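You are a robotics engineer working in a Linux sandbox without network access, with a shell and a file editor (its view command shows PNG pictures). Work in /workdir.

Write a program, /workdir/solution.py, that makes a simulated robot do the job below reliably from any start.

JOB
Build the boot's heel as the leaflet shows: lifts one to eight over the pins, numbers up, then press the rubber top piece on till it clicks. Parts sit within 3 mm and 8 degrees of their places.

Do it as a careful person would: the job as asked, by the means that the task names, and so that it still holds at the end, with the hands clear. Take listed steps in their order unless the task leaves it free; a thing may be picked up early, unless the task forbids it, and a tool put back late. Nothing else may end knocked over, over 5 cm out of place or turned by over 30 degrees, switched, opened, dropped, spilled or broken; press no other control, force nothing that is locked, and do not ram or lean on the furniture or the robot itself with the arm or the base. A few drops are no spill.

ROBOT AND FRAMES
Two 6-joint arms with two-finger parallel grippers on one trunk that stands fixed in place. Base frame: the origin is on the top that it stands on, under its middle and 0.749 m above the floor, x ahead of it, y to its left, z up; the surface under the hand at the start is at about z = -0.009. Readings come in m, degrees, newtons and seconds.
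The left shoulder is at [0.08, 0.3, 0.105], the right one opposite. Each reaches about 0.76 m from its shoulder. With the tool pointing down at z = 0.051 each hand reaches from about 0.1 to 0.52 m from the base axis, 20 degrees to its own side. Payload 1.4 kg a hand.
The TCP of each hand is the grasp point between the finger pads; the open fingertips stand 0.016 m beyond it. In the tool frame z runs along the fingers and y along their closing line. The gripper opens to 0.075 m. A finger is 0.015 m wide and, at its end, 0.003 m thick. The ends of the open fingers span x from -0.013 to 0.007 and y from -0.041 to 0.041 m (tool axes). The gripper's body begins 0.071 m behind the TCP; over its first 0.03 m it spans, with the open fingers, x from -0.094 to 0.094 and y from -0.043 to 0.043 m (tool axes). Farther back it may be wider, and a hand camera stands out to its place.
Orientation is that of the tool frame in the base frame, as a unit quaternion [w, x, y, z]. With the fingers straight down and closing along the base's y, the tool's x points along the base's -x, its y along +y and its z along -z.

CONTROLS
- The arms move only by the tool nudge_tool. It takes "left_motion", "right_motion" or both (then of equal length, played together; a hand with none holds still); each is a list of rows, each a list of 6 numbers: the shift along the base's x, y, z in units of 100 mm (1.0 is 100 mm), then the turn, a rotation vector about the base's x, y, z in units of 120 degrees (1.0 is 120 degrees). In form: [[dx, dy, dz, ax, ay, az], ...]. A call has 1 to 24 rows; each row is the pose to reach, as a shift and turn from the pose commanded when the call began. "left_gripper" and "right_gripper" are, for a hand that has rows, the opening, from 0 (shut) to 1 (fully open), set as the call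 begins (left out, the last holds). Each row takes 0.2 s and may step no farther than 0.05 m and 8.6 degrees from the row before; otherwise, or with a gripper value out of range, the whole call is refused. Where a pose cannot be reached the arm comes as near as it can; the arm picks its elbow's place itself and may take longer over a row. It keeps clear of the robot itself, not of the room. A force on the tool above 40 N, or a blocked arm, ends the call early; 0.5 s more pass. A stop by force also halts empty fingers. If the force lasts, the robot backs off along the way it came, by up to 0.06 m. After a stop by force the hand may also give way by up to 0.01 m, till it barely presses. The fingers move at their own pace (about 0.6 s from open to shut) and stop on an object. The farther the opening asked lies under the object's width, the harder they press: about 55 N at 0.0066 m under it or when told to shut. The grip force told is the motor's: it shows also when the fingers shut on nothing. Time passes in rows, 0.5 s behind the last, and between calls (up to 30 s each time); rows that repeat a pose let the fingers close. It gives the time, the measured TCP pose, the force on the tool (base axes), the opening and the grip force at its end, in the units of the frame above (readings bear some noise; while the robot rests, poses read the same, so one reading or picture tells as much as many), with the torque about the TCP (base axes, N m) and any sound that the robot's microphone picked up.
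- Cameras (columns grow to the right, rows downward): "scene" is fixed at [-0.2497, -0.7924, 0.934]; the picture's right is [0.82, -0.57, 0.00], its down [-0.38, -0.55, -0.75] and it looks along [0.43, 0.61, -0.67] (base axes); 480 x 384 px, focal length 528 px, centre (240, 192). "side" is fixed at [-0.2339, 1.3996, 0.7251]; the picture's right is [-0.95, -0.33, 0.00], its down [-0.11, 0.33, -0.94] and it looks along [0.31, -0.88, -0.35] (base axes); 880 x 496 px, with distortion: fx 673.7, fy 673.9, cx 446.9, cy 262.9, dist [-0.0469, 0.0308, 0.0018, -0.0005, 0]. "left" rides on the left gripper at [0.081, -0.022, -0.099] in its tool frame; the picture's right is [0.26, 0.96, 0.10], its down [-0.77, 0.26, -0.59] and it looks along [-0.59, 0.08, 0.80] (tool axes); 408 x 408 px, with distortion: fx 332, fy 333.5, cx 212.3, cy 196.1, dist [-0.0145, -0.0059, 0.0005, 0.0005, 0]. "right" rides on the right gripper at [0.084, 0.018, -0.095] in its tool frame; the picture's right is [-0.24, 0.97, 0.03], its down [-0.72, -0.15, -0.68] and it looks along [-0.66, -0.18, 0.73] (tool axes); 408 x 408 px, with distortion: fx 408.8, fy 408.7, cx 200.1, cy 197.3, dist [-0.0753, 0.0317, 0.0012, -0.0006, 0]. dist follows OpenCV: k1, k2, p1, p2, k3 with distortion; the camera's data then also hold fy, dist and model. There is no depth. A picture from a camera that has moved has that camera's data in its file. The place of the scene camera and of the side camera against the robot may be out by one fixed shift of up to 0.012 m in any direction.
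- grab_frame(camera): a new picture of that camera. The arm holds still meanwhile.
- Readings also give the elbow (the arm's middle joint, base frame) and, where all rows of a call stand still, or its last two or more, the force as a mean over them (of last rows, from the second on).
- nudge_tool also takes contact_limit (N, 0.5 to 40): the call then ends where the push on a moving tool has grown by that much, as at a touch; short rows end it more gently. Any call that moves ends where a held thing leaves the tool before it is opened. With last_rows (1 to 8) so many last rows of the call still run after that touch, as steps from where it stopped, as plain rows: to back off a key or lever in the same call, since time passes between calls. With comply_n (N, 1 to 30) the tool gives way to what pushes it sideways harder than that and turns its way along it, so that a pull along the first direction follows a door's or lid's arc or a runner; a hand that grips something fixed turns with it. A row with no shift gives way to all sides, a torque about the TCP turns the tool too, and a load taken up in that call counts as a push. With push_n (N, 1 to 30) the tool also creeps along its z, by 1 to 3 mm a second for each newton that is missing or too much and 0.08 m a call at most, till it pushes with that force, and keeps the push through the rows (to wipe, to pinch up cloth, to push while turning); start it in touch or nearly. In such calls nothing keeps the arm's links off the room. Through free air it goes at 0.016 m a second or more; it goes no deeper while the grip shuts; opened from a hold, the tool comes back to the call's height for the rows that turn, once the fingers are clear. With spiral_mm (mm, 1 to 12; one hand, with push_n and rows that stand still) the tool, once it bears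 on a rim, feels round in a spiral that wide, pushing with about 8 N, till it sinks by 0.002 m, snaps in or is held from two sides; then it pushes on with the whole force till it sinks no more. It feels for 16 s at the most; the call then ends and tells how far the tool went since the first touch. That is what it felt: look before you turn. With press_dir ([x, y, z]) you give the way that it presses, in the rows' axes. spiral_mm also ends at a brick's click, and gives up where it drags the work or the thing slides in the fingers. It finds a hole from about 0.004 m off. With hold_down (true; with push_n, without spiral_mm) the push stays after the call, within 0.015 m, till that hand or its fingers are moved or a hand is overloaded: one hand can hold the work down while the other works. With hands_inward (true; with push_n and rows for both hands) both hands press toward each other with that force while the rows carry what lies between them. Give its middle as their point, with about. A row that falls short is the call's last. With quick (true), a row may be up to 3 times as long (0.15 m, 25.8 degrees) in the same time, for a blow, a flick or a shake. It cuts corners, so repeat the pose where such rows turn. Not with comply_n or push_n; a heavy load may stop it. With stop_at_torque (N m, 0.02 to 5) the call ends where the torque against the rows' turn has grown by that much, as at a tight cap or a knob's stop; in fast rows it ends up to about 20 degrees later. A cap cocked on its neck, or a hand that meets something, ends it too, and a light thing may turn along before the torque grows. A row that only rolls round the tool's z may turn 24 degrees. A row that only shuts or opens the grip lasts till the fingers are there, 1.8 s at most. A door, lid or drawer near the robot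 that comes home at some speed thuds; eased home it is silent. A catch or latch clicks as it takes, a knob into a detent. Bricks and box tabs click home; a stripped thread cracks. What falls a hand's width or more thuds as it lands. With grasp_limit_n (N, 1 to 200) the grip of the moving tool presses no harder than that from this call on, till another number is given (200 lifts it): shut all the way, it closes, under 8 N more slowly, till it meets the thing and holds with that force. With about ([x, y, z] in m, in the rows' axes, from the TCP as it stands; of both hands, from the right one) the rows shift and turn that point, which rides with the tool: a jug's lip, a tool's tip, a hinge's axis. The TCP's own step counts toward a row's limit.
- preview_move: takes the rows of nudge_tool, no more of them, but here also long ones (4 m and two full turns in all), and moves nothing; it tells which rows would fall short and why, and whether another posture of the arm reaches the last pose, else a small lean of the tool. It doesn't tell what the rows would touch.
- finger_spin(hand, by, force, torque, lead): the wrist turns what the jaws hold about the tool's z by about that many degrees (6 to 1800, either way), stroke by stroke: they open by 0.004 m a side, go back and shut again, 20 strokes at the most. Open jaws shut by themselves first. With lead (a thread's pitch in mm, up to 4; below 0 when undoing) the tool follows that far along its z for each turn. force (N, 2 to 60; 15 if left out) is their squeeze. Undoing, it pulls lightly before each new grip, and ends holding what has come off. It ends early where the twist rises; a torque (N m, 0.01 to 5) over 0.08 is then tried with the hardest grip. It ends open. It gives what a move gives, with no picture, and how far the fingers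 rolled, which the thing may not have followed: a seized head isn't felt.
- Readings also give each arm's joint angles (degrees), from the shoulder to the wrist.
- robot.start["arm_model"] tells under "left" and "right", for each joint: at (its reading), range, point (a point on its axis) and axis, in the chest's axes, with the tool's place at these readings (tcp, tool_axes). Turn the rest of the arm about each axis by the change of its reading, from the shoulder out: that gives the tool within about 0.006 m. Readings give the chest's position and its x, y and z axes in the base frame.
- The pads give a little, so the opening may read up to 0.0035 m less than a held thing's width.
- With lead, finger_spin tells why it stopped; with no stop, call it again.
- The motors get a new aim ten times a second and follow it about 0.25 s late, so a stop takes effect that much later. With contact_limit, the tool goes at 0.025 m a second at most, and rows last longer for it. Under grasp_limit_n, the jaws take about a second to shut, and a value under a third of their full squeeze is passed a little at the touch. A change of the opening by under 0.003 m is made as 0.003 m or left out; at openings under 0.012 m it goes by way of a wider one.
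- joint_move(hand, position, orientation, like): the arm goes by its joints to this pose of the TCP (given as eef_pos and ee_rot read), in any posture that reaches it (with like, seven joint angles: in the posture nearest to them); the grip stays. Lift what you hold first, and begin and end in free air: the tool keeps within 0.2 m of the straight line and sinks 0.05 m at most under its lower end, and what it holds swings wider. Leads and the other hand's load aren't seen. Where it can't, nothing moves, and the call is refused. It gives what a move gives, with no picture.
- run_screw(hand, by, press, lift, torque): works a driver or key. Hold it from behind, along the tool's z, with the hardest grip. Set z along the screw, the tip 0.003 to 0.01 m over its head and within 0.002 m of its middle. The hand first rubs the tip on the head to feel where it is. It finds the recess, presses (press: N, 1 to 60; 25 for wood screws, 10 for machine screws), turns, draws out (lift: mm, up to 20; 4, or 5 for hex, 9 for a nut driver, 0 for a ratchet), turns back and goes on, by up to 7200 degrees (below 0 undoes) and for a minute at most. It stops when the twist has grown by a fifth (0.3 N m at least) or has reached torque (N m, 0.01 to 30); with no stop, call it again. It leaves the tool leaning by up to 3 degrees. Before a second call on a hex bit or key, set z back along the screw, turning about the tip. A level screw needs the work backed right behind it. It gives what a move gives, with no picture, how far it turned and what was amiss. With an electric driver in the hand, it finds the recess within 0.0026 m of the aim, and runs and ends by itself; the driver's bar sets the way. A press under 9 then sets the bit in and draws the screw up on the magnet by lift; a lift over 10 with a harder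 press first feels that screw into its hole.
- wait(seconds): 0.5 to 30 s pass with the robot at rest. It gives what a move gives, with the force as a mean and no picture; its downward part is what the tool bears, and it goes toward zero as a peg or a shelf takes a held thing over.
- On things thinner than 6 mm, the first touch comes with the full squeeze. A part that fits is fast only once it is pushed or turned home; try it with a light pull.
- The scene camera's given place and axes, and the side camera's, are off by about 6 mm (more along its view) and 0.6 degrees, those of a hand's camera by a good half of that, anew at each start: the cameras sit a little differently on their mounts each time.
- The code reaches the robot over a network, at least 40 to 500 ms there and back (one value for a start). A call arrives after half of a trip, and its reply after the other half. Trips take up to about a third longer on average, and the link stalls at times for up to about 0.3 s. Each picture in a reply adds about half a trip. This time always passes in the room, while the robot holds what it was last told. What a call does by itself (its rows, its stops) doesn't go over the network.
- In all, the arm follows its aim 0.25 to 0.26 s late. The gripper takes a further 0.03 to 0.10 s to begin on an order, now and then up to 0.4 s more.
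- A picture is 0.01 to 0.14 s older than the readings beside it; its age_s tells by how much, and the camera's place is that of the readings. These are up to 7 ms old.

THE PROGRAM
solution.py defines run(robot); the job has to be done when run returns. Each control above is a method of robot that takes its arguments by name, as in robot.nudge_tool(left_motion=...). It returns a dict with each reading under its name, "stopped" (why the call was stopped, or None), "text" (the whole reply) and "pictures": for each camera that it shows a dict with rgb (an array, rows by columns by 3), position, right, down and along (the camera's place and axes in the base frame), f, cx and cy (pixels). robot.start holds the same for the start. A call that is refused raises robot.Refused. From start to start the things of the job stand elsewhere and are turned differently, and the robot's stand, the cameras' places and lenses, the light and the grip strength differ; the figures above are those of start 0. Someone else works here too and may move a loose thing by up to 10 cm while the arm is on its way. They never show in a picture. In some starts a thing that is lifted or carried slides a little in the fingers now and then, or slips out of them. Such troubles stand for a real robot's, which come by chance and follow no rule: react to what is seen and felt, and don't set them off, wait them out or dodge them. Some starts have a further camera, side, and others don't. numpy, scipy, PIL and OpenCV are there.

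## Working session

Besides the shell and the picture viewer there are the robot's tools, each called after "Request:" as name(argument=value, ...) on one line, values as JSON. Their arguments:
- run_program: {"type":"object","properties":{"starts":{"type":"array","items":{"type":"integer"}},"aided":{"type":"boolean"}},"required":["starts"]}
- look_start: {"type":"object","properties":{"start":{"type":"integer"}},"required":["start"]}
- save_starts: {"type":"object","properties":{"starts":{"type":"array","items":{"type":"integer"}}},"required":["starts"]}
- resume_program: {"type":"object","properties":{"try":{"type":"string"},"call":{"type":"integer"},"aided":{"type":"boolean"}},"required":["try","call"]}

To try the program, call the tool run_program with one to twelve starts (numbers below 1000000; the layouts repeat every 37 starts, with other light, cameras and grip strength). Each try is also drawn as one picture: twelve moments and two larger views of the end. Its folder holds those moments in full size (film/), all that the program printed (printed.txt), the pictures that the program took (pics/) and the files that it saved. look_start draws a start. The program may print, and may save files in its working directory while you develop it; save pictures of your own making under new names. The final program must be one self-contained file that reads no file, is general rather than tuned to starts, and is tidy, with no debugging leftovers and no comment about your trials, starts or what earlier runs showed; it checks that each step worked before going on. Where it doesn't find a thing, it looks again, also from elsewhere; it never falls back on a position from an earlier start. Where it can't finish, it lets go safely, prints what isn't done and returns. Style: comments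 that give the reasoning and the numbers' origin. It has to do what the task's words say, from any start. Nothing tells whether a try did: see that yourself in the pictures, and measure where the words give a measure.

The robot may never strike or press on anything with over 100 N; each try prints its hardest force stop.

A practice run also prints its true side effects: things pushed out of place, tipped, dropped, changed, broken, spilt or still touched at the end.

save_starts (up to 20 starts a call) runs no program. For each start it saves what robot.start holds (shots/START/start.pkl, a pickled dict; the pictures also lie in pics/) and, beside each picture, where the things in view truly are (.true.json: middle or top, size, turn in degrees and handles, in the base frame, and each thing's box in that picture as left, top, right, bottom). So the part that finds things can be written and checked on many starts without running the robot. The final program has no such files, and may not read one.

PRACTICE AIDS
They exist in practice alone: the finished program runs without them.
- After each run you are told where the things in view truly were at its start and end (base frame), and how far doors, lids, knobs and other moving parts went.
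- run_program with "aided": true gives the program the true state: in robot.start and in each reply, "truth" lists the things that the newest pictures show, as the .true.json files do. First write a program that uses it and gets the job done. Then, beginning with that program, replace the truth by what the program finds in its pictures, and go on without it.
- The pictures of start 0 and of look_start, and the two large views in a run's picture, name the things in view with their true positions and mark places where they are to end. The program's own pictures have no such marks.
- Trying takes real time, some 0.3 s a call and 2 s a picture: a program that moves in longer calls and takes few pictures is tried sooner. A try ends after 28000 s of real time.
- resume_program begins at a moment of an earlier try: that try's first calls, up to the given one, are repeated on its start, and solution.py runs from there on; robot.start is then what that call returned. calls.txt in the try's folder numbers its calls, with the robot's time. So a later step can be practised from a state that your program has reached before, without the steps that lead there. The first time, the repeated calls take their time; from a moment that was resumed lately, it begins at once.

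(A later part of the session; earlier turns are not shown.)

View /workdir/pics/m0.png

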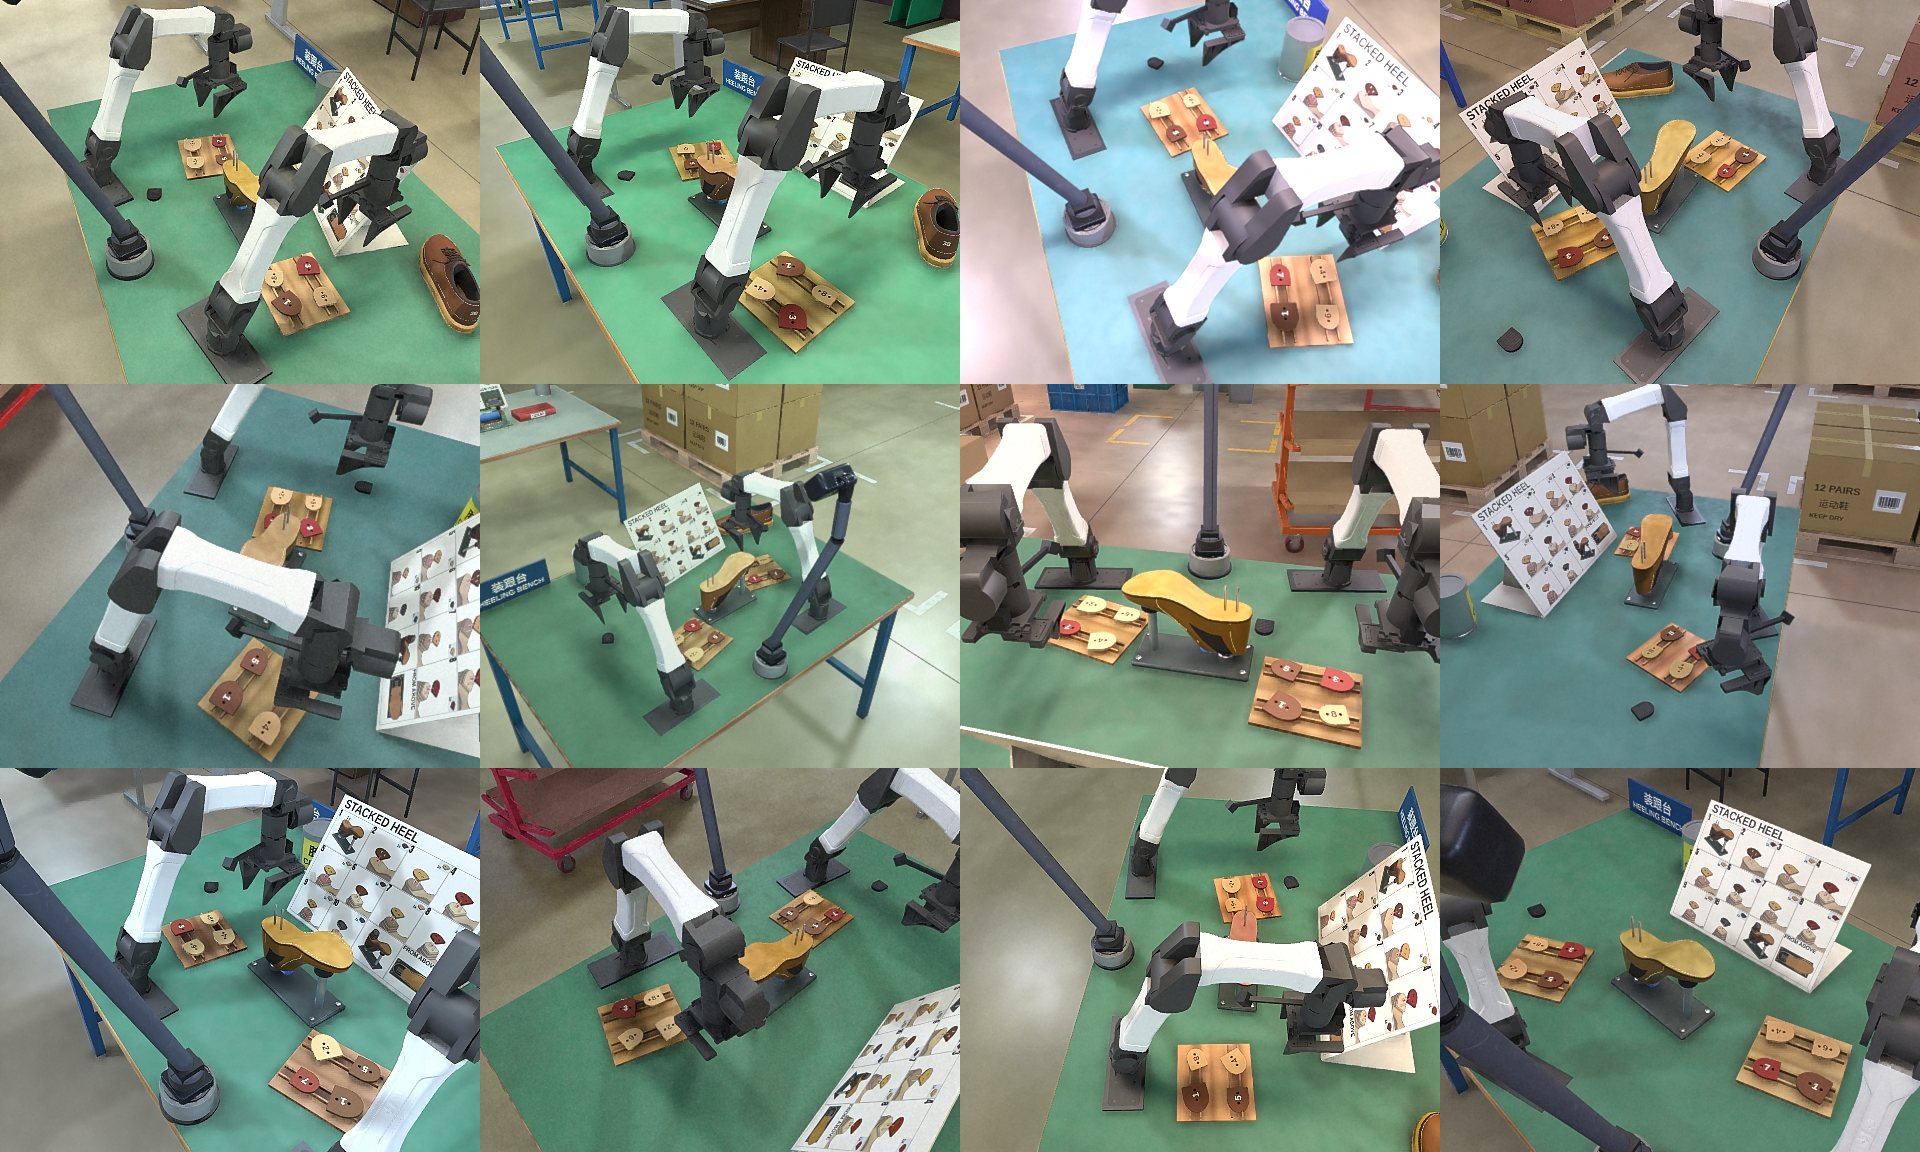

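```bash
cd /workdir; python3 - <<'E'
import pickle,numpy as np,cv2,json
for k in (1,2):
    ims=[pickle.load(open(f'/workdir/shots/{s}/start.pkl','rb'))['pictures']['scene']['rgb'] for s in range(12*k,12*k+12)]
    m=np.vstack([np.hstack(ims[i*4:i*4+4]) for i in range(3)])
    cv2.imwrite(f'/workdir/pics/m{k}.png',m[...,::-1])
names=set()
for s in range(37):
    d=json.load(open(f'shots/{s}/pics/000_scene.true.json'))['things']
    names|={t['name'] for t in d}
    print(s,' '.join('(%d,%d,%d)'%(t['centre'][0]*1000,t['centre'][1]*1000,t['yaw']) for t in d if t['name']=='heel lift'), [t['size'] for t in d if t['name']=='heel lift'][0], 'leaf',[(t['centre'][:2],t['yaw']) for t in d if t['name']=='heel leaflet'])
print(names)
E
```

```text
0 (218,-310,93) (338,285,59) (321,-249,-119) (303,211,60) (378,176,69) (293,-335,-110) (411,256,55) (234,-238,54) [0.056, 0.054, 0.006] leaf [([0.568, -0.099], -113.0)]
1 (268,-300,129) (368,244,-122) (180,-389,-135) (177,-309,107) (334,163,-115) (419,127,-105) (443,201,55) (265,-390,-78) [0.058, 0.055, 0.006] leaf [([0.664, -0.055], -89.0)]
2 (277,-361,67) (262,243,-97) (354,154,-102) (394,-310,-103) (269,154,-85) (352,-396,63) (312,-282,-114) (350,238,-94) [0.055, 0.053, 0.006] leaf [([0.624, -0.104], -87.0)]
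3 (251,-217,-85) (411,201,70) (341,314,58) (340,-131,-90) (321,232,-88) (343,-220,-98) (251,-134,-85) (437,289,73) [0.058, 0.056, 0.006] leaf [([0.639, 0.112], -79.0)]
4 (302,-307,-105) (268,232,89) (360,153,-55) (386,-342,-108) (331,-224,-101) (418,-256,58) (269,147,-75) (353,233,95) [0.059, 0.056, 0.006] leaf [([0.665, -0.081], -88.0)]
5 (296,-343,74) (177,154,91) (282,82,-102) (415,-280,-102) (190,61,-81) (388,-366,67) (328,-254,-97) (264,156,101) [0.057, 0.055, 0.006] leaf [([0.631, -0.125], -82.0)]
6 (465,129,-127) (187,-249,-109) (402,231,-114) (303,-208,-86) (373,140,59) (220,-169,-104) (264,-284,-105) (479,206,90) [0.058, 0.055, 0.006] leaf [([0.679, -0.101], -102.0)]
7 (179,-123,-101) (299,-94,53) (260,-171,41) (296,475,-128) (286,348,-157) (223,-52,61) (231,427,20) (347,396,-141) [0.059, 0.057, 0.006] leaf [([0.538, -0.061], -126.0)]
8 (202,-192,116) (262,-81,-115) (251,405,-103) (310,302,66) (282,-169,107) (231,316,86) (178,-116,103) (326,382,79) [0.059, 0.057, 0.006] leaf [([0.609, 0.076], -93.0)]
9 (234,139,106) (294,-323,-87) (195,-390,64) (147,210,94) (157,123,-77) (272,-406,-81) (227,221,-81) (206,-321,85) [0.056, 0.053, 0.006] leaf [([0.67, -0.038], -74.0)]
10 (215,-390,102) (326,219,94) (417,146,83) (302,-314,121) (303,-394,91) (325,147,-78) (410,230,100) (215,-303,-70) [0.057, 0.055, 0.006] leaf [([0.636, -0.098], -99.0)]
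11 (302,-198,-96) (241,466,76) (359,399,107) (385,-101,111) (261,377,105) (393,-192,100) (293,-112,-78) (332,479,98) [0.058, 0.056, 0.006] leaf []
12 (162,-172,-85) (298,474,-125) (246,393,56) (245,-182,91) (334,356,-130) (155,-97,82) (365,429,58) (243,-93,-94) [0.058, 0.056, 0.006] leaf [([0.602, 0.048], -89.0)]
13 (311,-325,63) (449,295,-101) (501,191,-104) (406,-259,83) (418,216,76) (519,269,62) (330,-246,83) (392,-340,86) [0.057, 0.055, 0.006] leaf [([0.585, -0.077], -87.0)]
14 (410,-395,174) (78,85,145) (199,84,121) (133,27,-23) (362,-286,-10) (440,-317,-35) (334,-369,154) (145,149,-56) [0.055, 0.053, 0.006] leaf [([0.514, 0.142], -46.0)]
15 (439,-220,-128) (196,315,110) (510,-260,-72) (543,-179,-105) (215,236,-63) (293,259,-57) (463,-153,69) (270,337,-64) [0.057, 0.055, 0.006] leaf [([0.687, 0.081], -76.0)]
16 (288,-317,-70) (272,118,73) (369,-316,90) (195,96,95) (175,180,-88) (359,-230,81) (282,-242,105) (257,197,-58) [0.057, 0.055, 0.006] leaf [([0.51, -0.007], -80.0)]
17 (283,258,-77) (377,179,79) (355,-210,-59) (425,-250,50) (302,164,-105) (468,-161,-106) (393,-136,69) (368,270,-85) [0.058, 0.056, 0.006] leaf [([0.647, -0.023], -84.0)]
18 (312,-360,-56) (154,163,-96) (251,93,93) (408,-295,73) (174,73,-68) (403,-374,-68) (238,181,-73) (328,-288,56) [0.058, 0.055, 0.006] leaf [([0.57, 0.084], -60.0)]
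19 (222,-377,99) (344,241,94) (445,171,127) (324,-298,-113) (359,151,101) (318,-374,-110) (231,-288,-96) (430,254,-102) [0.056, 0.053, 0.006] leaf [([0.618, -0.09], -84.0)]
20 (249,-390,-96) (167,234,97) (270,163,75) (342,-321,76) (177,158,-71) (331,-401,80) (248,-312,-77) (254,241,94) [0.059, 0.057, 0.006] leaf [([0.59, 0.012], -85.0)]
21 (201,-93,46) (236,403,91) (243,489,82) (312,-53,44) (326,404,-121) (281,-141,72) (233,-19,-136) (329,488,-102) [0.057, 0.054, 0.006] leaf []
22 (358,-251,107) (386,252,-80) (325,365,70) (401,-135,-54) (298,279,-105) (330,-159,109) (431,-228,107) (408,341,-103) [0.056, 0.054, 0.006] leaf [([0.676, 0.01], -81.0)]
23 (351,178,91) (257,275,73) (282,-287,83) (379,-218,-86) (253,186,-89) (293,-211,-95) (347,269,-89) (364,-311,70) [0.059, 0.056, 0.006] leaf [([0.592, -0.101], -102.0)]
24 (224,-285,-92) (210,229,81) (292,231,105) (307,-309,69) (216,334,-89) (330,-218,-102) (245,-206,73) (304,319,-88) [0.058, 0.056, 0.006] leaf [([0.58, -0.011], -85.0)]
25 (358,-295,-85) (351,129,-79) (253,215,-73) (259,123,-85) (442,-292,121) (440,-202,115) (340,213,75) (343,-208,93) [0.058, 0.056, 0.006] leaf [([0.673, 0.027], -82.0)]
26 (329,-482,149) (230,53,60) (323,33,-119) (310,-611,-65) (295,-53,-115) (259,-544,133) (211,-19,-123) (382,-551,-44) [0.055, 0.053, 0.006] leaf []
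27 (205,-189,-94) (250,363,94) (325,256,94) (236,271,72) (300,-113,-89) (276,-206,-83) (217,-102,81) (335,355,-102) [0.056, 0.054, 0.006] leaf [([0.571, 0.045], -101.0)]
28 (437,-591,-66) (329,-70,-114) (237,-63,-102) (507,-489,-79) (239,19,84) (527,-572,-81) (333,15,-98) (427,-524,94) [0.058, 0.056, 0.006] leaf [([0.667, -0.059], -51.0)]
29 (489,204,-112) (200,-319,-60) (284,-361,127) (388,227,135) (317,-287,117) (422,155,121) (239,-255,75) (446,267,-60) [0.058, 0.056, 0.006] leaf [([0.67, -0.068], -96.0)]
30 (263,-346,115) (263,256,71) (236,176,48) (296,-227,107) (314,143,65) (341,222,73) (218,-258,-75) (330,-306,112) [0.058, 0.055, 0.006] leaf [([0.654, -0.1], -100.0)]
31 (167,-230,59) (493,253,26) (254,-260,37) (280,-180,-102) (465,132,29) (417,208,30) (544,176,-157) (185,-151,103) [0.055, 0.053, 0.006] leaf [([0.69, -0.078], -100.0)]
32 (283,-234,129) (279,305,-81) (273,210,-99) (198,-325,88) (353,212,-87) (279,-334,96) (199,-241,121) (361,297,-100) [0.057, 0.055, 0.006] leaf [([0.562, -0.01], -74.0)]
33 (325,-282,84) (234,-348,126) (458,248,-74) (313,-366,95) (240,-266,77) (362,311,-136) (377,233,-79) (430,327,-69) [0.057, 0.055, 0.006] leaf [([0.66, -0.036], -86.0)]
34 (296,-242,-82) (255,339,54) (393,-247,-118) (392,-153,93) (238,267,-107) (319,234,-96) (306,-157,-75) (350,315,-103) [0.055, 0.053, 0.006] leaf [([0.621, 0.004], -87.0)]
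35 (394,-277,-120) (183,207,79) (249,119,84) (279,-308,-108) (177,138,-102) (353,-344,-125) (324,-236,-120) (262,198,72) [0.056, 0.054, 0.006] leaf [([0.669, 0.034], -84.0)]
36 (313,-257,-77) (244,218,-142) (244,89,60) (317,-350,95) (232,-264,-63) (237,-346,88) (191,143,-119) (309,162,-126) [0.059, 0.057, 0.006] leaf [([0.681, -0.085], -89.0)]
{'ribbed board', 'heel lift', 'sealed cement tin', 'rubber top piece', 'heel leaflet', 'sneaker'}
```

View /workdir/pics/m1.png

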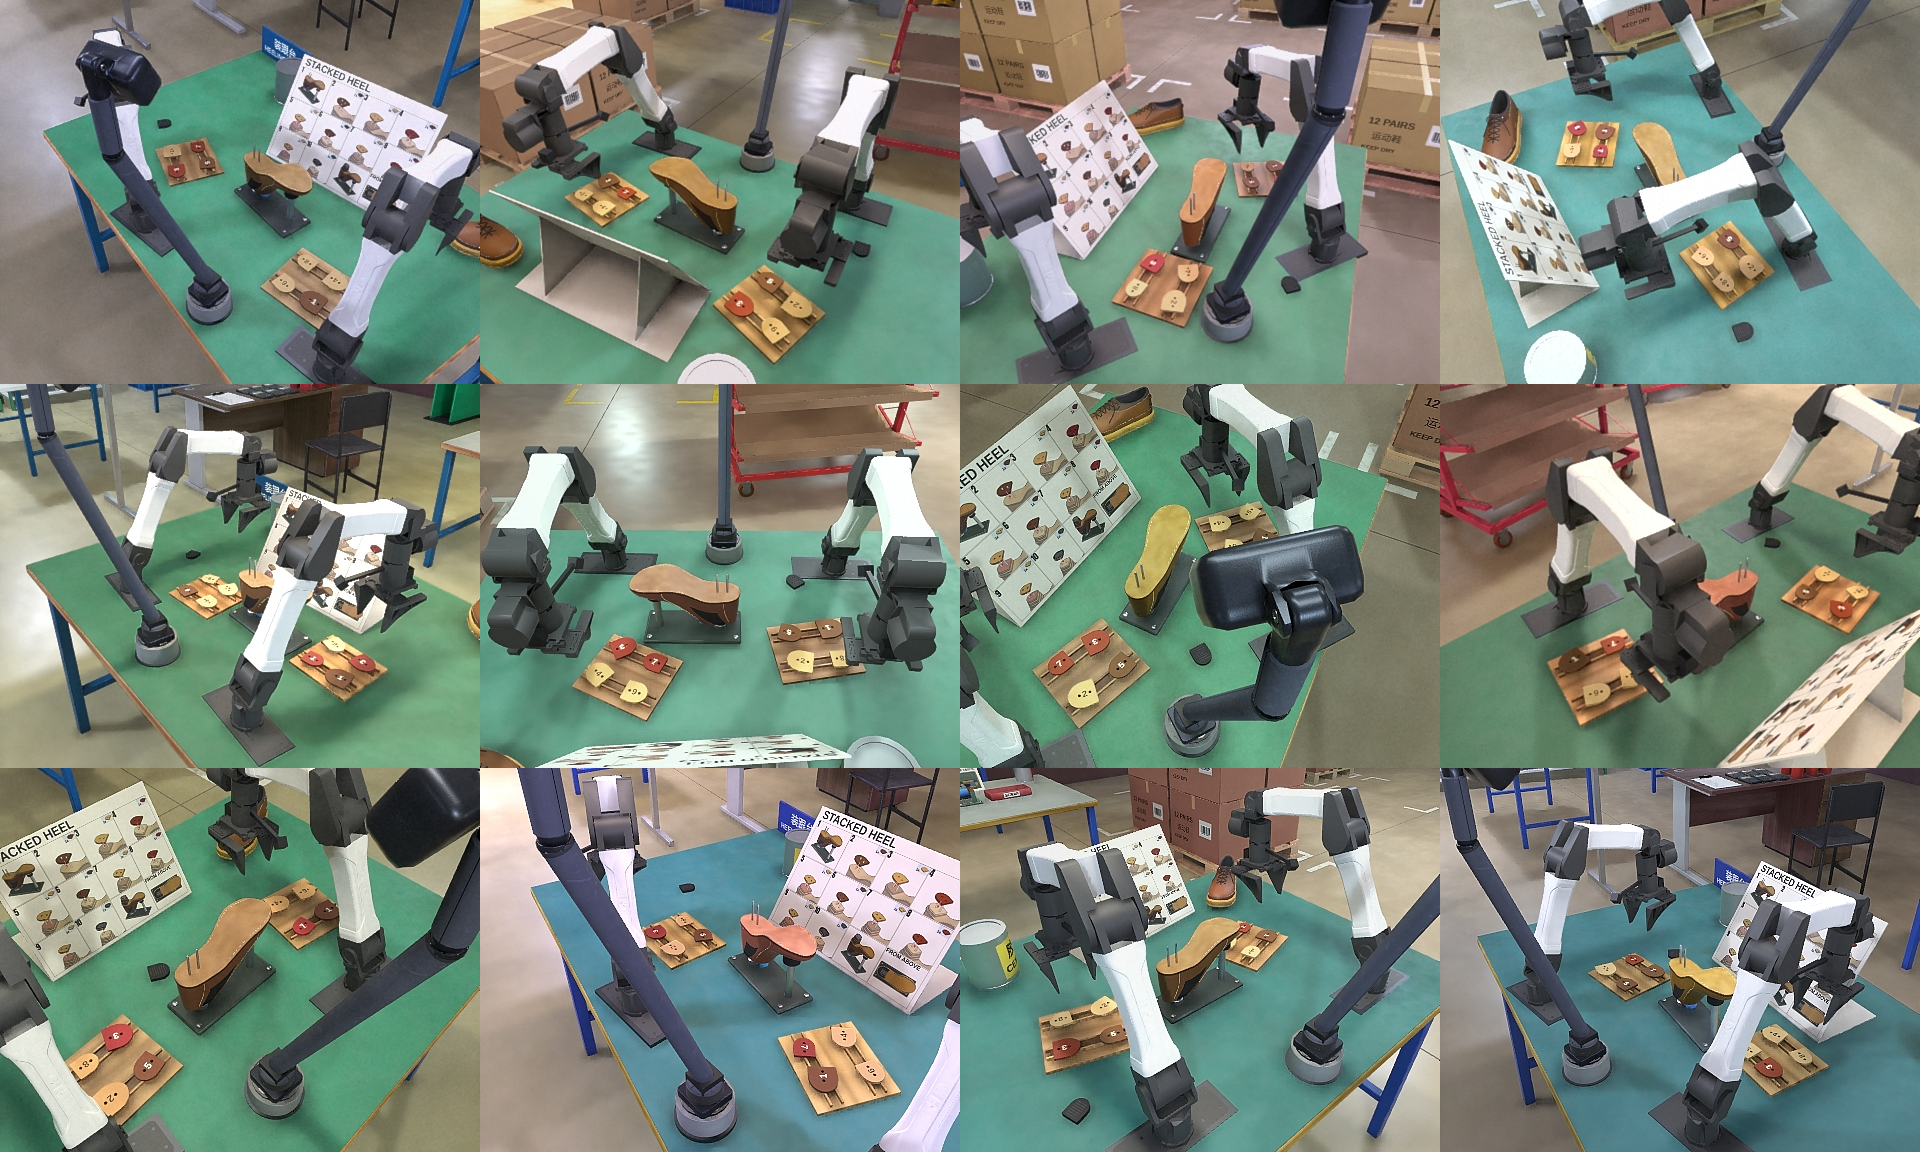

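```bash
cd /workdir; mkdir -p dev; cat > solution.py <<'E'
import numpy as np, time, os, sys
from scipy.spatial.transform import Rotation as Rot
def quat(R):
    q=Rot.from_matrix(R).as_quat(); return [q[3],q[0],q[1],q[2]]
D=np.diag([-1.,1,-1])
def ori(az,tilt):
    return Rot.from_euler('z',az,degrees=True).as_matrix()@Rot.from_euler('y',-tilt,degrees=True).as_matrix()@D
def run(robot):
    print([a for a in dir(robot) if not a.startswith('_')])
    def jm(h,p,az,t):
        t0=time.time()
        try:
            r=robot.joint_move(hand=h,position=p,orientation=quat(ori(az,t)))
            print('JM',h,p,np.round(quat(ori(az,t)),3),time.time()-t0,list(r['pictures']));print(r['text'])
        except robot.Refused as e: print('refused',h,p,e)
    def g(c):
        t0=time.time(); r=robot.grab_frame(camera=c); print('grab',time.time()-t0,list(r.keys()),r['text'])
    t0=time.time()
    r=robot.nudge_tool(left_motion=[[-0.1,0,0.2,0,-0.05,0],[-0.2,0,0.4,0,-0.1,0]],right_motion=[[-0.1,0,0.2,0,-0.05,0],[-0.2,0,0.4,0,-0.1,0]])
    print(time.time()-t0,r.keys(),list(r['pictures']),r['text'])
    r=robot.preview_move(left_motion=[[0,0,2.0,0,0,0]]); print(r.keys(),r['text'])
    jm('left',[0.33,0.26,0.17],0,5); g('left')
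    jm('right',[0.26,-0.29,0.17],0,5); g('right')
    jm('right',[0.24,-0.31,0.06],0,0); g('right')
    jm('right',[0.26,-0.29,0.17],0,5)
    jm('left',[0.30,0.14,0.22],-70,20); g('left')
    jm('left',[0.30,0.04,0.26],-25,35); g('left')
    jm('left',[0.42,0.03,0.24],-25,30); g('left')
    jm('left',[0.40,-0.10,0.22],-28,35); g('left')
    g('scene'); g('side')
E
```

```text
(no output)
```

Request:
run_program(starts=[0])

```text
start 0: the program ran to its end; ended at 16 s after 19 calls; force stops 0; side effects: none; picture: runs/004_start0/film.png
truly, at the start (base frame, m): heel lift middle [0.218, -0.31, 0.011], turned 93.0 degrees; heel lift middle [0.338, 0.285, 0.011], turned 59.0 degrees; heel lift middle [0.321, -0.249, 0.011], turned -119.0 degrees; heel lift middle [0.303, 0.211, 0.011], turned 60.0 degrees; heel lift middle [0.378, 0.176, 0.011], turned 69.0 degrees; heel lift middle [0.293, -0.335, 0.011], turned -110.0 degrees; heel lift middle [0.411, 0.256, 0.011], turned 55.0 degrees; heel lift middle [0.234, -0.238, 0.011], turned 54.0 degrees; rubber top piece middle [0.153, 0.173, -0.004], turned 57.0 degrees; ribbed board middle [0.362, 0.234, 0.0], turned -111.0 degrees; ribbed board middle [0.265, -0.286, 0.0], turned -103.0 degrees; sneaker middle [0.55, -0.458, 0.038], turned 57.0 degrees; heel leaflet middle [0.568, -0.099, 0.122], turned -113.0 degrees; sealed cement tin middle [0.795, 0.199, 0.058], turned 54.0 degrees
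truly, at the end (base frame, m): heel lift middle [0.218, -0.31, 0.011], turned 93.0 degrees; heel lift middle [0.338, 0.285, 0.011], turned 59.0 degrees; heel lift middle [0.321, -0.249, 0.011], turned -119.0 degrees; heel lift middle [0.303, 0.211, 0.011], turned 60.0 degrees; heel lift middle [0.378, 0.176, 0.011], turned 69.0 degrees; heel lift middle [0.293, -0.335, 0.011], turned -110.0 degrees; heel lift middle [0.411, 0.256, 0.011], turned 55.0 degrees; heel lift middle [0.234, -0.238, 0.011], turned 54.0 degrees; rubber top piece middle [0.153, 0.173, -0.004], turned 57.0 degrees; ribbed board middle [0.265, -0.286, 0.0], turned -103.0 degrees; heel leaflet middle [0.568, -0.099, 0.122], turned -113.0 degrees; ribbed board middle [0.362, 0.234, 0.0], turned -111.0 degrees; sneaker middle [0.55, -0.458, 0.038], turned 57.0 degrees
 81.2, 77.8, -36.5]
left_elbow: [0.08, 0.2868, 0.3691]
right_eef_pos: [0.2604, -0.2904, 0.1653]
right_ee_rot: [0.036, 0.0, 0.999, 0.003]
right_wrist_force: [1.0, -0.9, -2.4]
right_torque: [0.02, -0.04, 0.02]
right_width: 0.0749
right_grip_force: 0.0
right_joint angles: [2.2, -9.0, 0.0, 103.1, 81.8, 89.9, 2.2]
right_elbow: [0.0391, -0.3009, 0.3659]
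chest position: [0.0001, -0.0, 0.1049]
chest axes: [[1.0, 0.0, 0.0], [0.0, 1.0, 0.0], [0.0, 0.0, 1.0]]
grab 0.6573786735534668 ['stopped', 'text', 'taken', 'pictures'] taken
JM left [0.3, 0.04, 0.26] [ 0.294  0.206  0.931 -0.065] 0.9064080715179443 []
time_s: 11.5
left_eef_pos: [0.296, 0.0439, 0.2571]
left_ee_rot: [0.285, 0.21, 0.933, -0.062]
left_wrist_force: [-1.7, 3.8, -5.7]
left_torque: [0.01, 0.1, -0.07]
left_width: 0.0749
left_grip_force: 0.1
left_joint angles: [51.5, 3.1, 0.0, 73.7, 72.2, 104.5, 22.2]
left_elbow: [0.081, 0.2731, 0.3691]
right_eef_pos: [0.2604, -0.2904, 0.1653]
right_ee_rot: [0.036, 0.0, 0.999, 0.003]
right_wrist_force: [0.2, -0.6, -2.2]
right_torque: [0.03, -0.07, 0.02]
right_width: 0.0749
right_grip_force: 0.1
right_joint angles: [2.2, -9.0, 0.0, 103.1, 81.8, 89.9, 2.2]
right_elbow: [0.0391, -0.3009, 0.3659]
chest position: [0.0001, -0.0, 0.1049]
chest axes: [[1.0, 0.0, 0.0], [0.0, 1.0, 0.0], [0.0, 0.0, 1.0]]
grab 0.7311649322509766 ['stopped', 'text', 'taken', 'pictures'] taken
JM left [0.42, 0.03, 0.24] [ 0.253  0.209  0.943 -0.056] 0.937913179397583 []
time_s: 13.5
left_eef_pos: [0.4204, 0.0305, 0.2442]
left_ee_rot: [0.26, 0.204, 0.942, -0.057]
left_wrist_force: [-9.3, 6.6, -9.2]
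left_torque: [-0.02, -0.13, 0.13]
left_width: 0.0749
left_grip_force: 0.1
left_joint angles: [38.2, 31.7, 0.0, 37.3, 80.8, 97.0, 11.9]
left_elbow: [0.185, 0.202, 0.3301]
right_eef_pos: [0.2604, -0.2904, 0.1653]
right_ee_rot: [0.036, 0.0, 0.999, 0.003]
right_wrist_force: [-0.6, -0.1, -2.8]
right_torque: [0.05, -0.03, 0.03]
right_width: 0.0749
right_grip_force: 0.1
right_joint angles: [2.2, -9.0, 0.0, 103.1, 81.8, 89.9, 2.2]
right_elbow: [0.0391, -0.3009, 0.3659]
chest position: [0.0001, -0.0, 0.1049]
chest axes: [[1.0, 0.0, 0.0], [0.0, 1.0, 0.0], [0.0, 0.0, 1.0]]
grab 0.5631117820739746 ['stopped', 'text', 'taken', 'pictures'] taken
refused left [0.4, -0.1, 0.22] it found no way there; nothing moved
grab 0.48096227645874023 ['stopped', 'text', 'taken', 'pictures'] taken
grab 0.49304628372192383 ['stopped', 'text', 'taken', 'pictures'] taken
grab 1.1264121532440186 ['stopped', 'text', 'taken', 'pictures'] taken
```

```bash
cd /workdir; ls -R runs/004_start0; cat runs/004_start0/calls.txt | cut -c1-200; grep -v chest runs/004_start0/printed.txt | head -90
```

```text
runs/004_start0:
calls.txt
film
film.png
pics
printed.txt
solution.py

runs/004_start0/film:
00_0s.png
01_0s.png
02_6s.png
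03_6s.png
04_6s.png
05_12s.png
06_12s.png
07_15s.png
08_15s.png
09_15s.png
10_16s.png
11_16s.png

runs/004_start0/pics:
000_left.json
000_left.png
000_right.json
000_right.png
000_scene.json
000_scene.png
000_side.json
000_side.png
004_left.json
004_left.png
006_right.json
006_right.png
009_right.json
009_right.png
012_left.json
012_left.png
015_left.json
015_left.png
017_left.json
017_left.png
019_left.json
019_left.png
020_scene.json
020_scene.png
021_side.json
021_side.png
1 1.1 s nudge_tool
2 1.5 s preview_move
3 2.6 s joint_move
4 3.0 s grab_frame
5 4.4 s joint_move
6 4.8 s grab_frame
7 6.3 s joint_move
8 6.7 s grab_frame
9 8.2 s joint_move
10 9.5 s joint_move
11 9.9 s grab_frame
12 11.5 s joint_move
13 11.9 s grab_frame
14 13.5 s joint_move
15 13.9 s grab_frame
16 14.8 s grab_frame
17 15.3 s grab_frame
18 15.8 s grab_frame
['Refused', 'start']
left_eef_pos: [0.3782, 0.2949, 0.1535]
left_ee_rot: [0.094, 0.0, 0.996, -0.006]
left_wrist_force: [5.9, -0.5, 3.2]
left_torque: [0.01, 0.04, 0.05]
left_width: 0.0749
left_grip_force: 0.1
left_joint angles: [0.5, 10.1, 0.0, 86.2, 72.9, 89.4, 0.6]
left_elbow: [0.126, 0.2992, 0.3652]
right_eef_pos: [0.378, -0.2935, 0.1586]
right_ee_rot: [0.088, -0.001, 0.996, 0.007]
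right_wrist_force: [5.2, -0.4, 4.3]
right_torque: [0.01, 0.09, 0.0]
right_width: 0.0749
right_grip_force: 0.2
right_joint angles: [0.7, 10.9, 0.0, 84.1, 75.0, 89.3, 0.7]
right_elbow: [0.1299, -0.2989, 0.3641]
left joints allow a turn about the tool's z of: [120.0, -120.0]
right joints allow a turn about the tool's z of: [120.0, -120.0]
dict_keys(['stopped', 'text', 'left hand would fall short', 'pictures']) left hand would fall short: row 1 (row 1: joint 4 at its end (1 is at the shoulder); short by 0.138 m and 0.0 degrees; no clear posture reaches the last pose from here; it does with the tool turned by [0.0, -30.0, 0.0] degrees about the base axes)
JM left [0.33, 0.26, 0.17] [0.044 0.    0.999 0.   ] 0.6648359298706055 []
time_s: 2.6
left_eef_pos: [0.334, 0.2587, 0.168]
left_ee_rot: [0.045, 0.004, 0.999, -0.004]
left_wrist_force: [-0.3, 0.6, -2.0]
left_torque: [-0.06, -0.09, -0.07]
left_width: 0.0749
left_grip_force: 0.0
left_joint angles: [7.6, 6.7, 0.0, 87.0, 81.2, 90.2, 7.1]
left_elbow: [0.11, 0.2927, 0.367]
right_eef_pos: [0.3779, -0.2936, 0.1588]
right_ee_rot: [0.088, -0.001, 0.996, 0.007]
right_wrist_force: [2.9, -0.5, 0.1]
right_torque: [0.03, -0.02, -0.03]
right_width: 0.0749
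right_grip_force: 0.0
right_joint angles: [0.7, 10.9, 0.0, 84.0, 75.0, 89.3, 0.7]
right_elbow: [0.1299, -0.2989, 0.3641]
grab 0.6014218330383301 ['stopped', 'text', 'taken', 'pictures'] taken
JM right [0.26, -0.29, 0.17] [0.044 0.    0.999 0.   ] 0.8903043270111084 []
time_s: 4.4
left_eef_pos: [0.3341, 0.2584, 0.1681]
left_ee_rot: [0.045, 0.004, 0.999, -0.004]
left_wrist_force: [3.4, 0.0, 1.0]
left_torque: [-0.1, -0.04, -0.06]
left_width: 0.0749
left_grip_force: 0.0
left_joint angles: [7.6, 6.7, 0.0, 87.0, 81.2, 90.2, 7.1]
left_elbow: [0.11, 0.2927, 0.367]
right_eef_pos: [0.2627, -0.2897, 0.1706]
right_ee_rot: [0.047, -0.003, 0.999, 0.005]
right_wrist_force: [5.2, -0.9, 3.6]
right_torque: [0.06, 0.0, 0.07]
right_width: 0.0749
right_grip_force: 0.1
right_joint angles: [2.1, -9.5, 0.0, 102.1, 81.9, 89.6, 1.8]
right_elbow: [0.0371, -0.3009, 0.3651]
grab 0.5885369777679443 ['stopped', 'text', 'taken', 'pictures'] taken
JM right [0.24, -0.31, 0.06] [0. 0. 1. 0.] 0.9642157554626465 []
time_s: 6.3
left_eef_pos: [0.3341, 0.2585, 0.168]
left_ee_rot: [0.045, 0.004, 0.999, -0.004]
left_wrist_force: [3.2, 1.3, 0.2]
left_torque: [-0.07, -0.02, -0.07]
left_width: 0.0749
left_grip_force: 0.0
left_joint angles: [7.6, 6.7, 0.0, 87.0, 81.2, 90.2, 7.1]
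left_elbow: [0.11, 0.2927, 0.367]
right_eef_pos: [0.2421, -0.3091, 0.0629]
right_ee_rot: [0.004, 0.002, 1.0, 0.001]
right_wrist_force: [2.2, 2.3, 2.6]
right_torque: [0.03, 0.09, -0.09]
right_width: 0.0749
right_grip_force: 0.0
right_joint angles: [-2.4, -8.8, 0.0, 126.8, 61.5, 89.9, -2.2]
right_elbow: [0.04, -0.2991, 0.3661]
grab 0.7241487503051758 ['stopped', 'text', 'taken', 'pictures'] taken
JM right [0.26, -0.29, 0.17] [0.044 0.    0.999 0.   ] 0.9098362922668457 []
time_s: 8.2
left_eef_pos: [0.3341, 0.2586, 0.1681]
left_ee_rot: [0.045, 0.004, 0.999, -0.004]
left_wrist_force: [3.0, 0.3, 0.4]
left_torque: [-0.04, -0.06, -0.04]
left_width: 0.0749
left_grip_force: 0.1
left_joint angles: [7.6, 6.7, 0.0, 87.0, 81.2, 90.2, 7.1]
left_elbow: [0.11, 0.2927, 0.367]
right_eef_pos: [0.2605, -0.2904, 0.1647]
right_ee_rot: [0.033, 0.0, 0.999, 0.002]
right_wrist_force: [-1.4, -0.4, -5.7]
```

View /workdir/runs/004_start0/film.png

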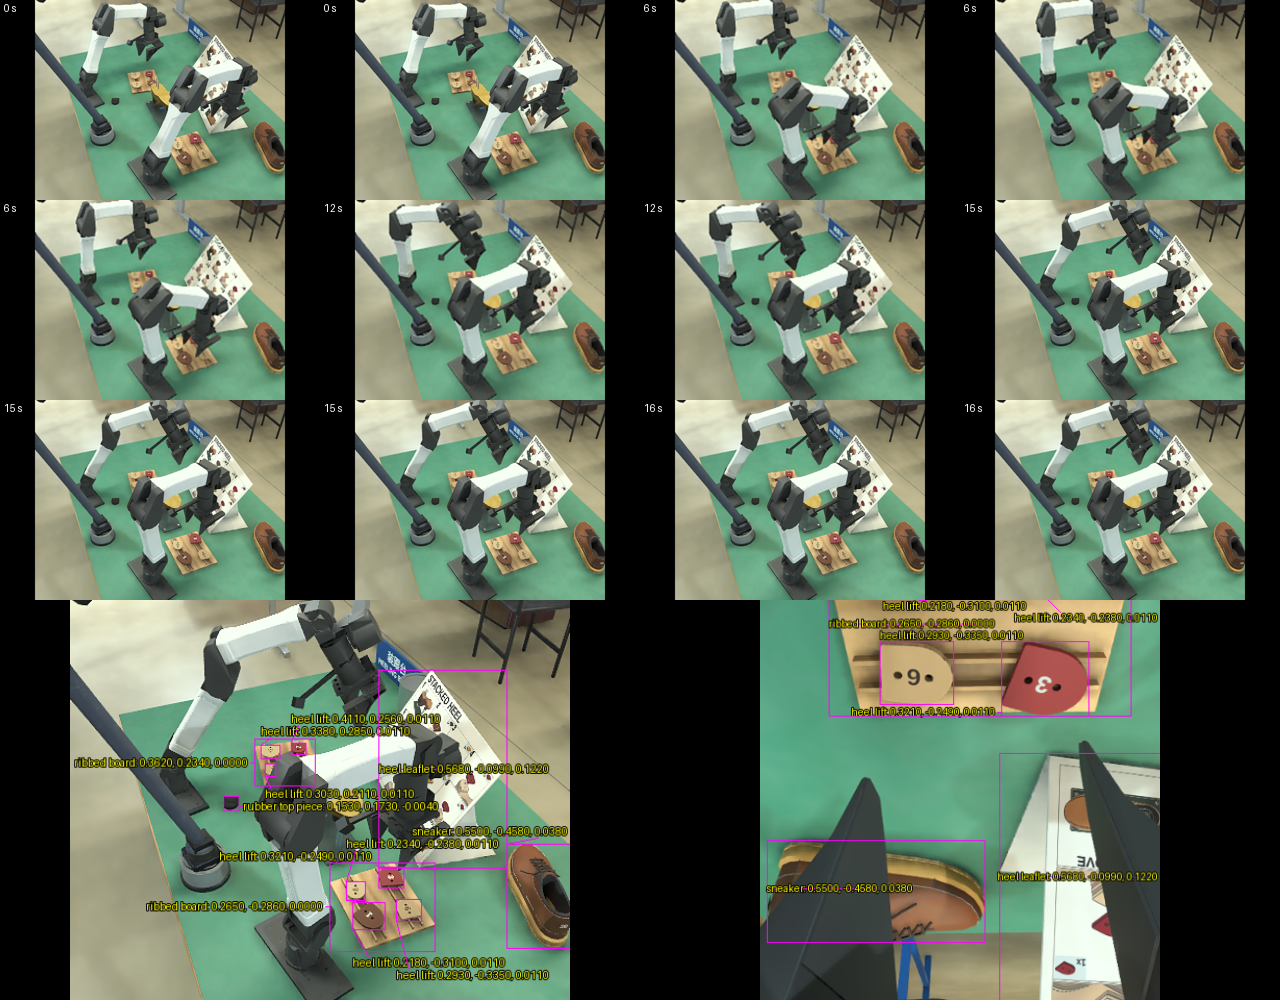

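```bash
cd /workdir; cat > dev/mont.py <<'E'
import sys,cv2,numpy as np,os
# usage: mont.py out cols scale [rot] files...
out,cols,sc=sys.argv[1],int(sys.argv[2]),float(sys.argv[3]); fs=sys.argv[4:]
rot=fs[0]=='rot'
if rot: fs=fs[1:]
ims=[]
for f in fs:
    im=cv2.imread(f)
    if rot: im=im[::-1,::-1].copy()
    im=cv2.resize(im,None,fx=sc,fy=sc,interpolation=cv2.INTER_CUBIC if sc>1 else cv2.INTER_AREA)
    cv2.putText(im,os.path.basename(f)[:-4],(3,12),0,0.45,(0,255,255),1); ims.append(im)
h=max(i.shape[0] for i in ims); w=max(i.shape[1] for i in ims)
rows=(len(ims)+cols-1)//cols
M=np.zeros((rows*h,cols*w,3),np.uint8)
for k,i in enumerate(ims): M[k//cols*h:k//cols*h+i.shape[0],k%cols*w:k%cols*w+i.shape[1]]=i
cv2.imwrite(out,M)
E
P=runs/004_start0/pics; python3 dev/mont.py pics/a.png 3 1.5 rot $P/004*g $P/006*g $P/009*g $P/012*g $P/015*g $P/017*g
```

```text
(no output)
```

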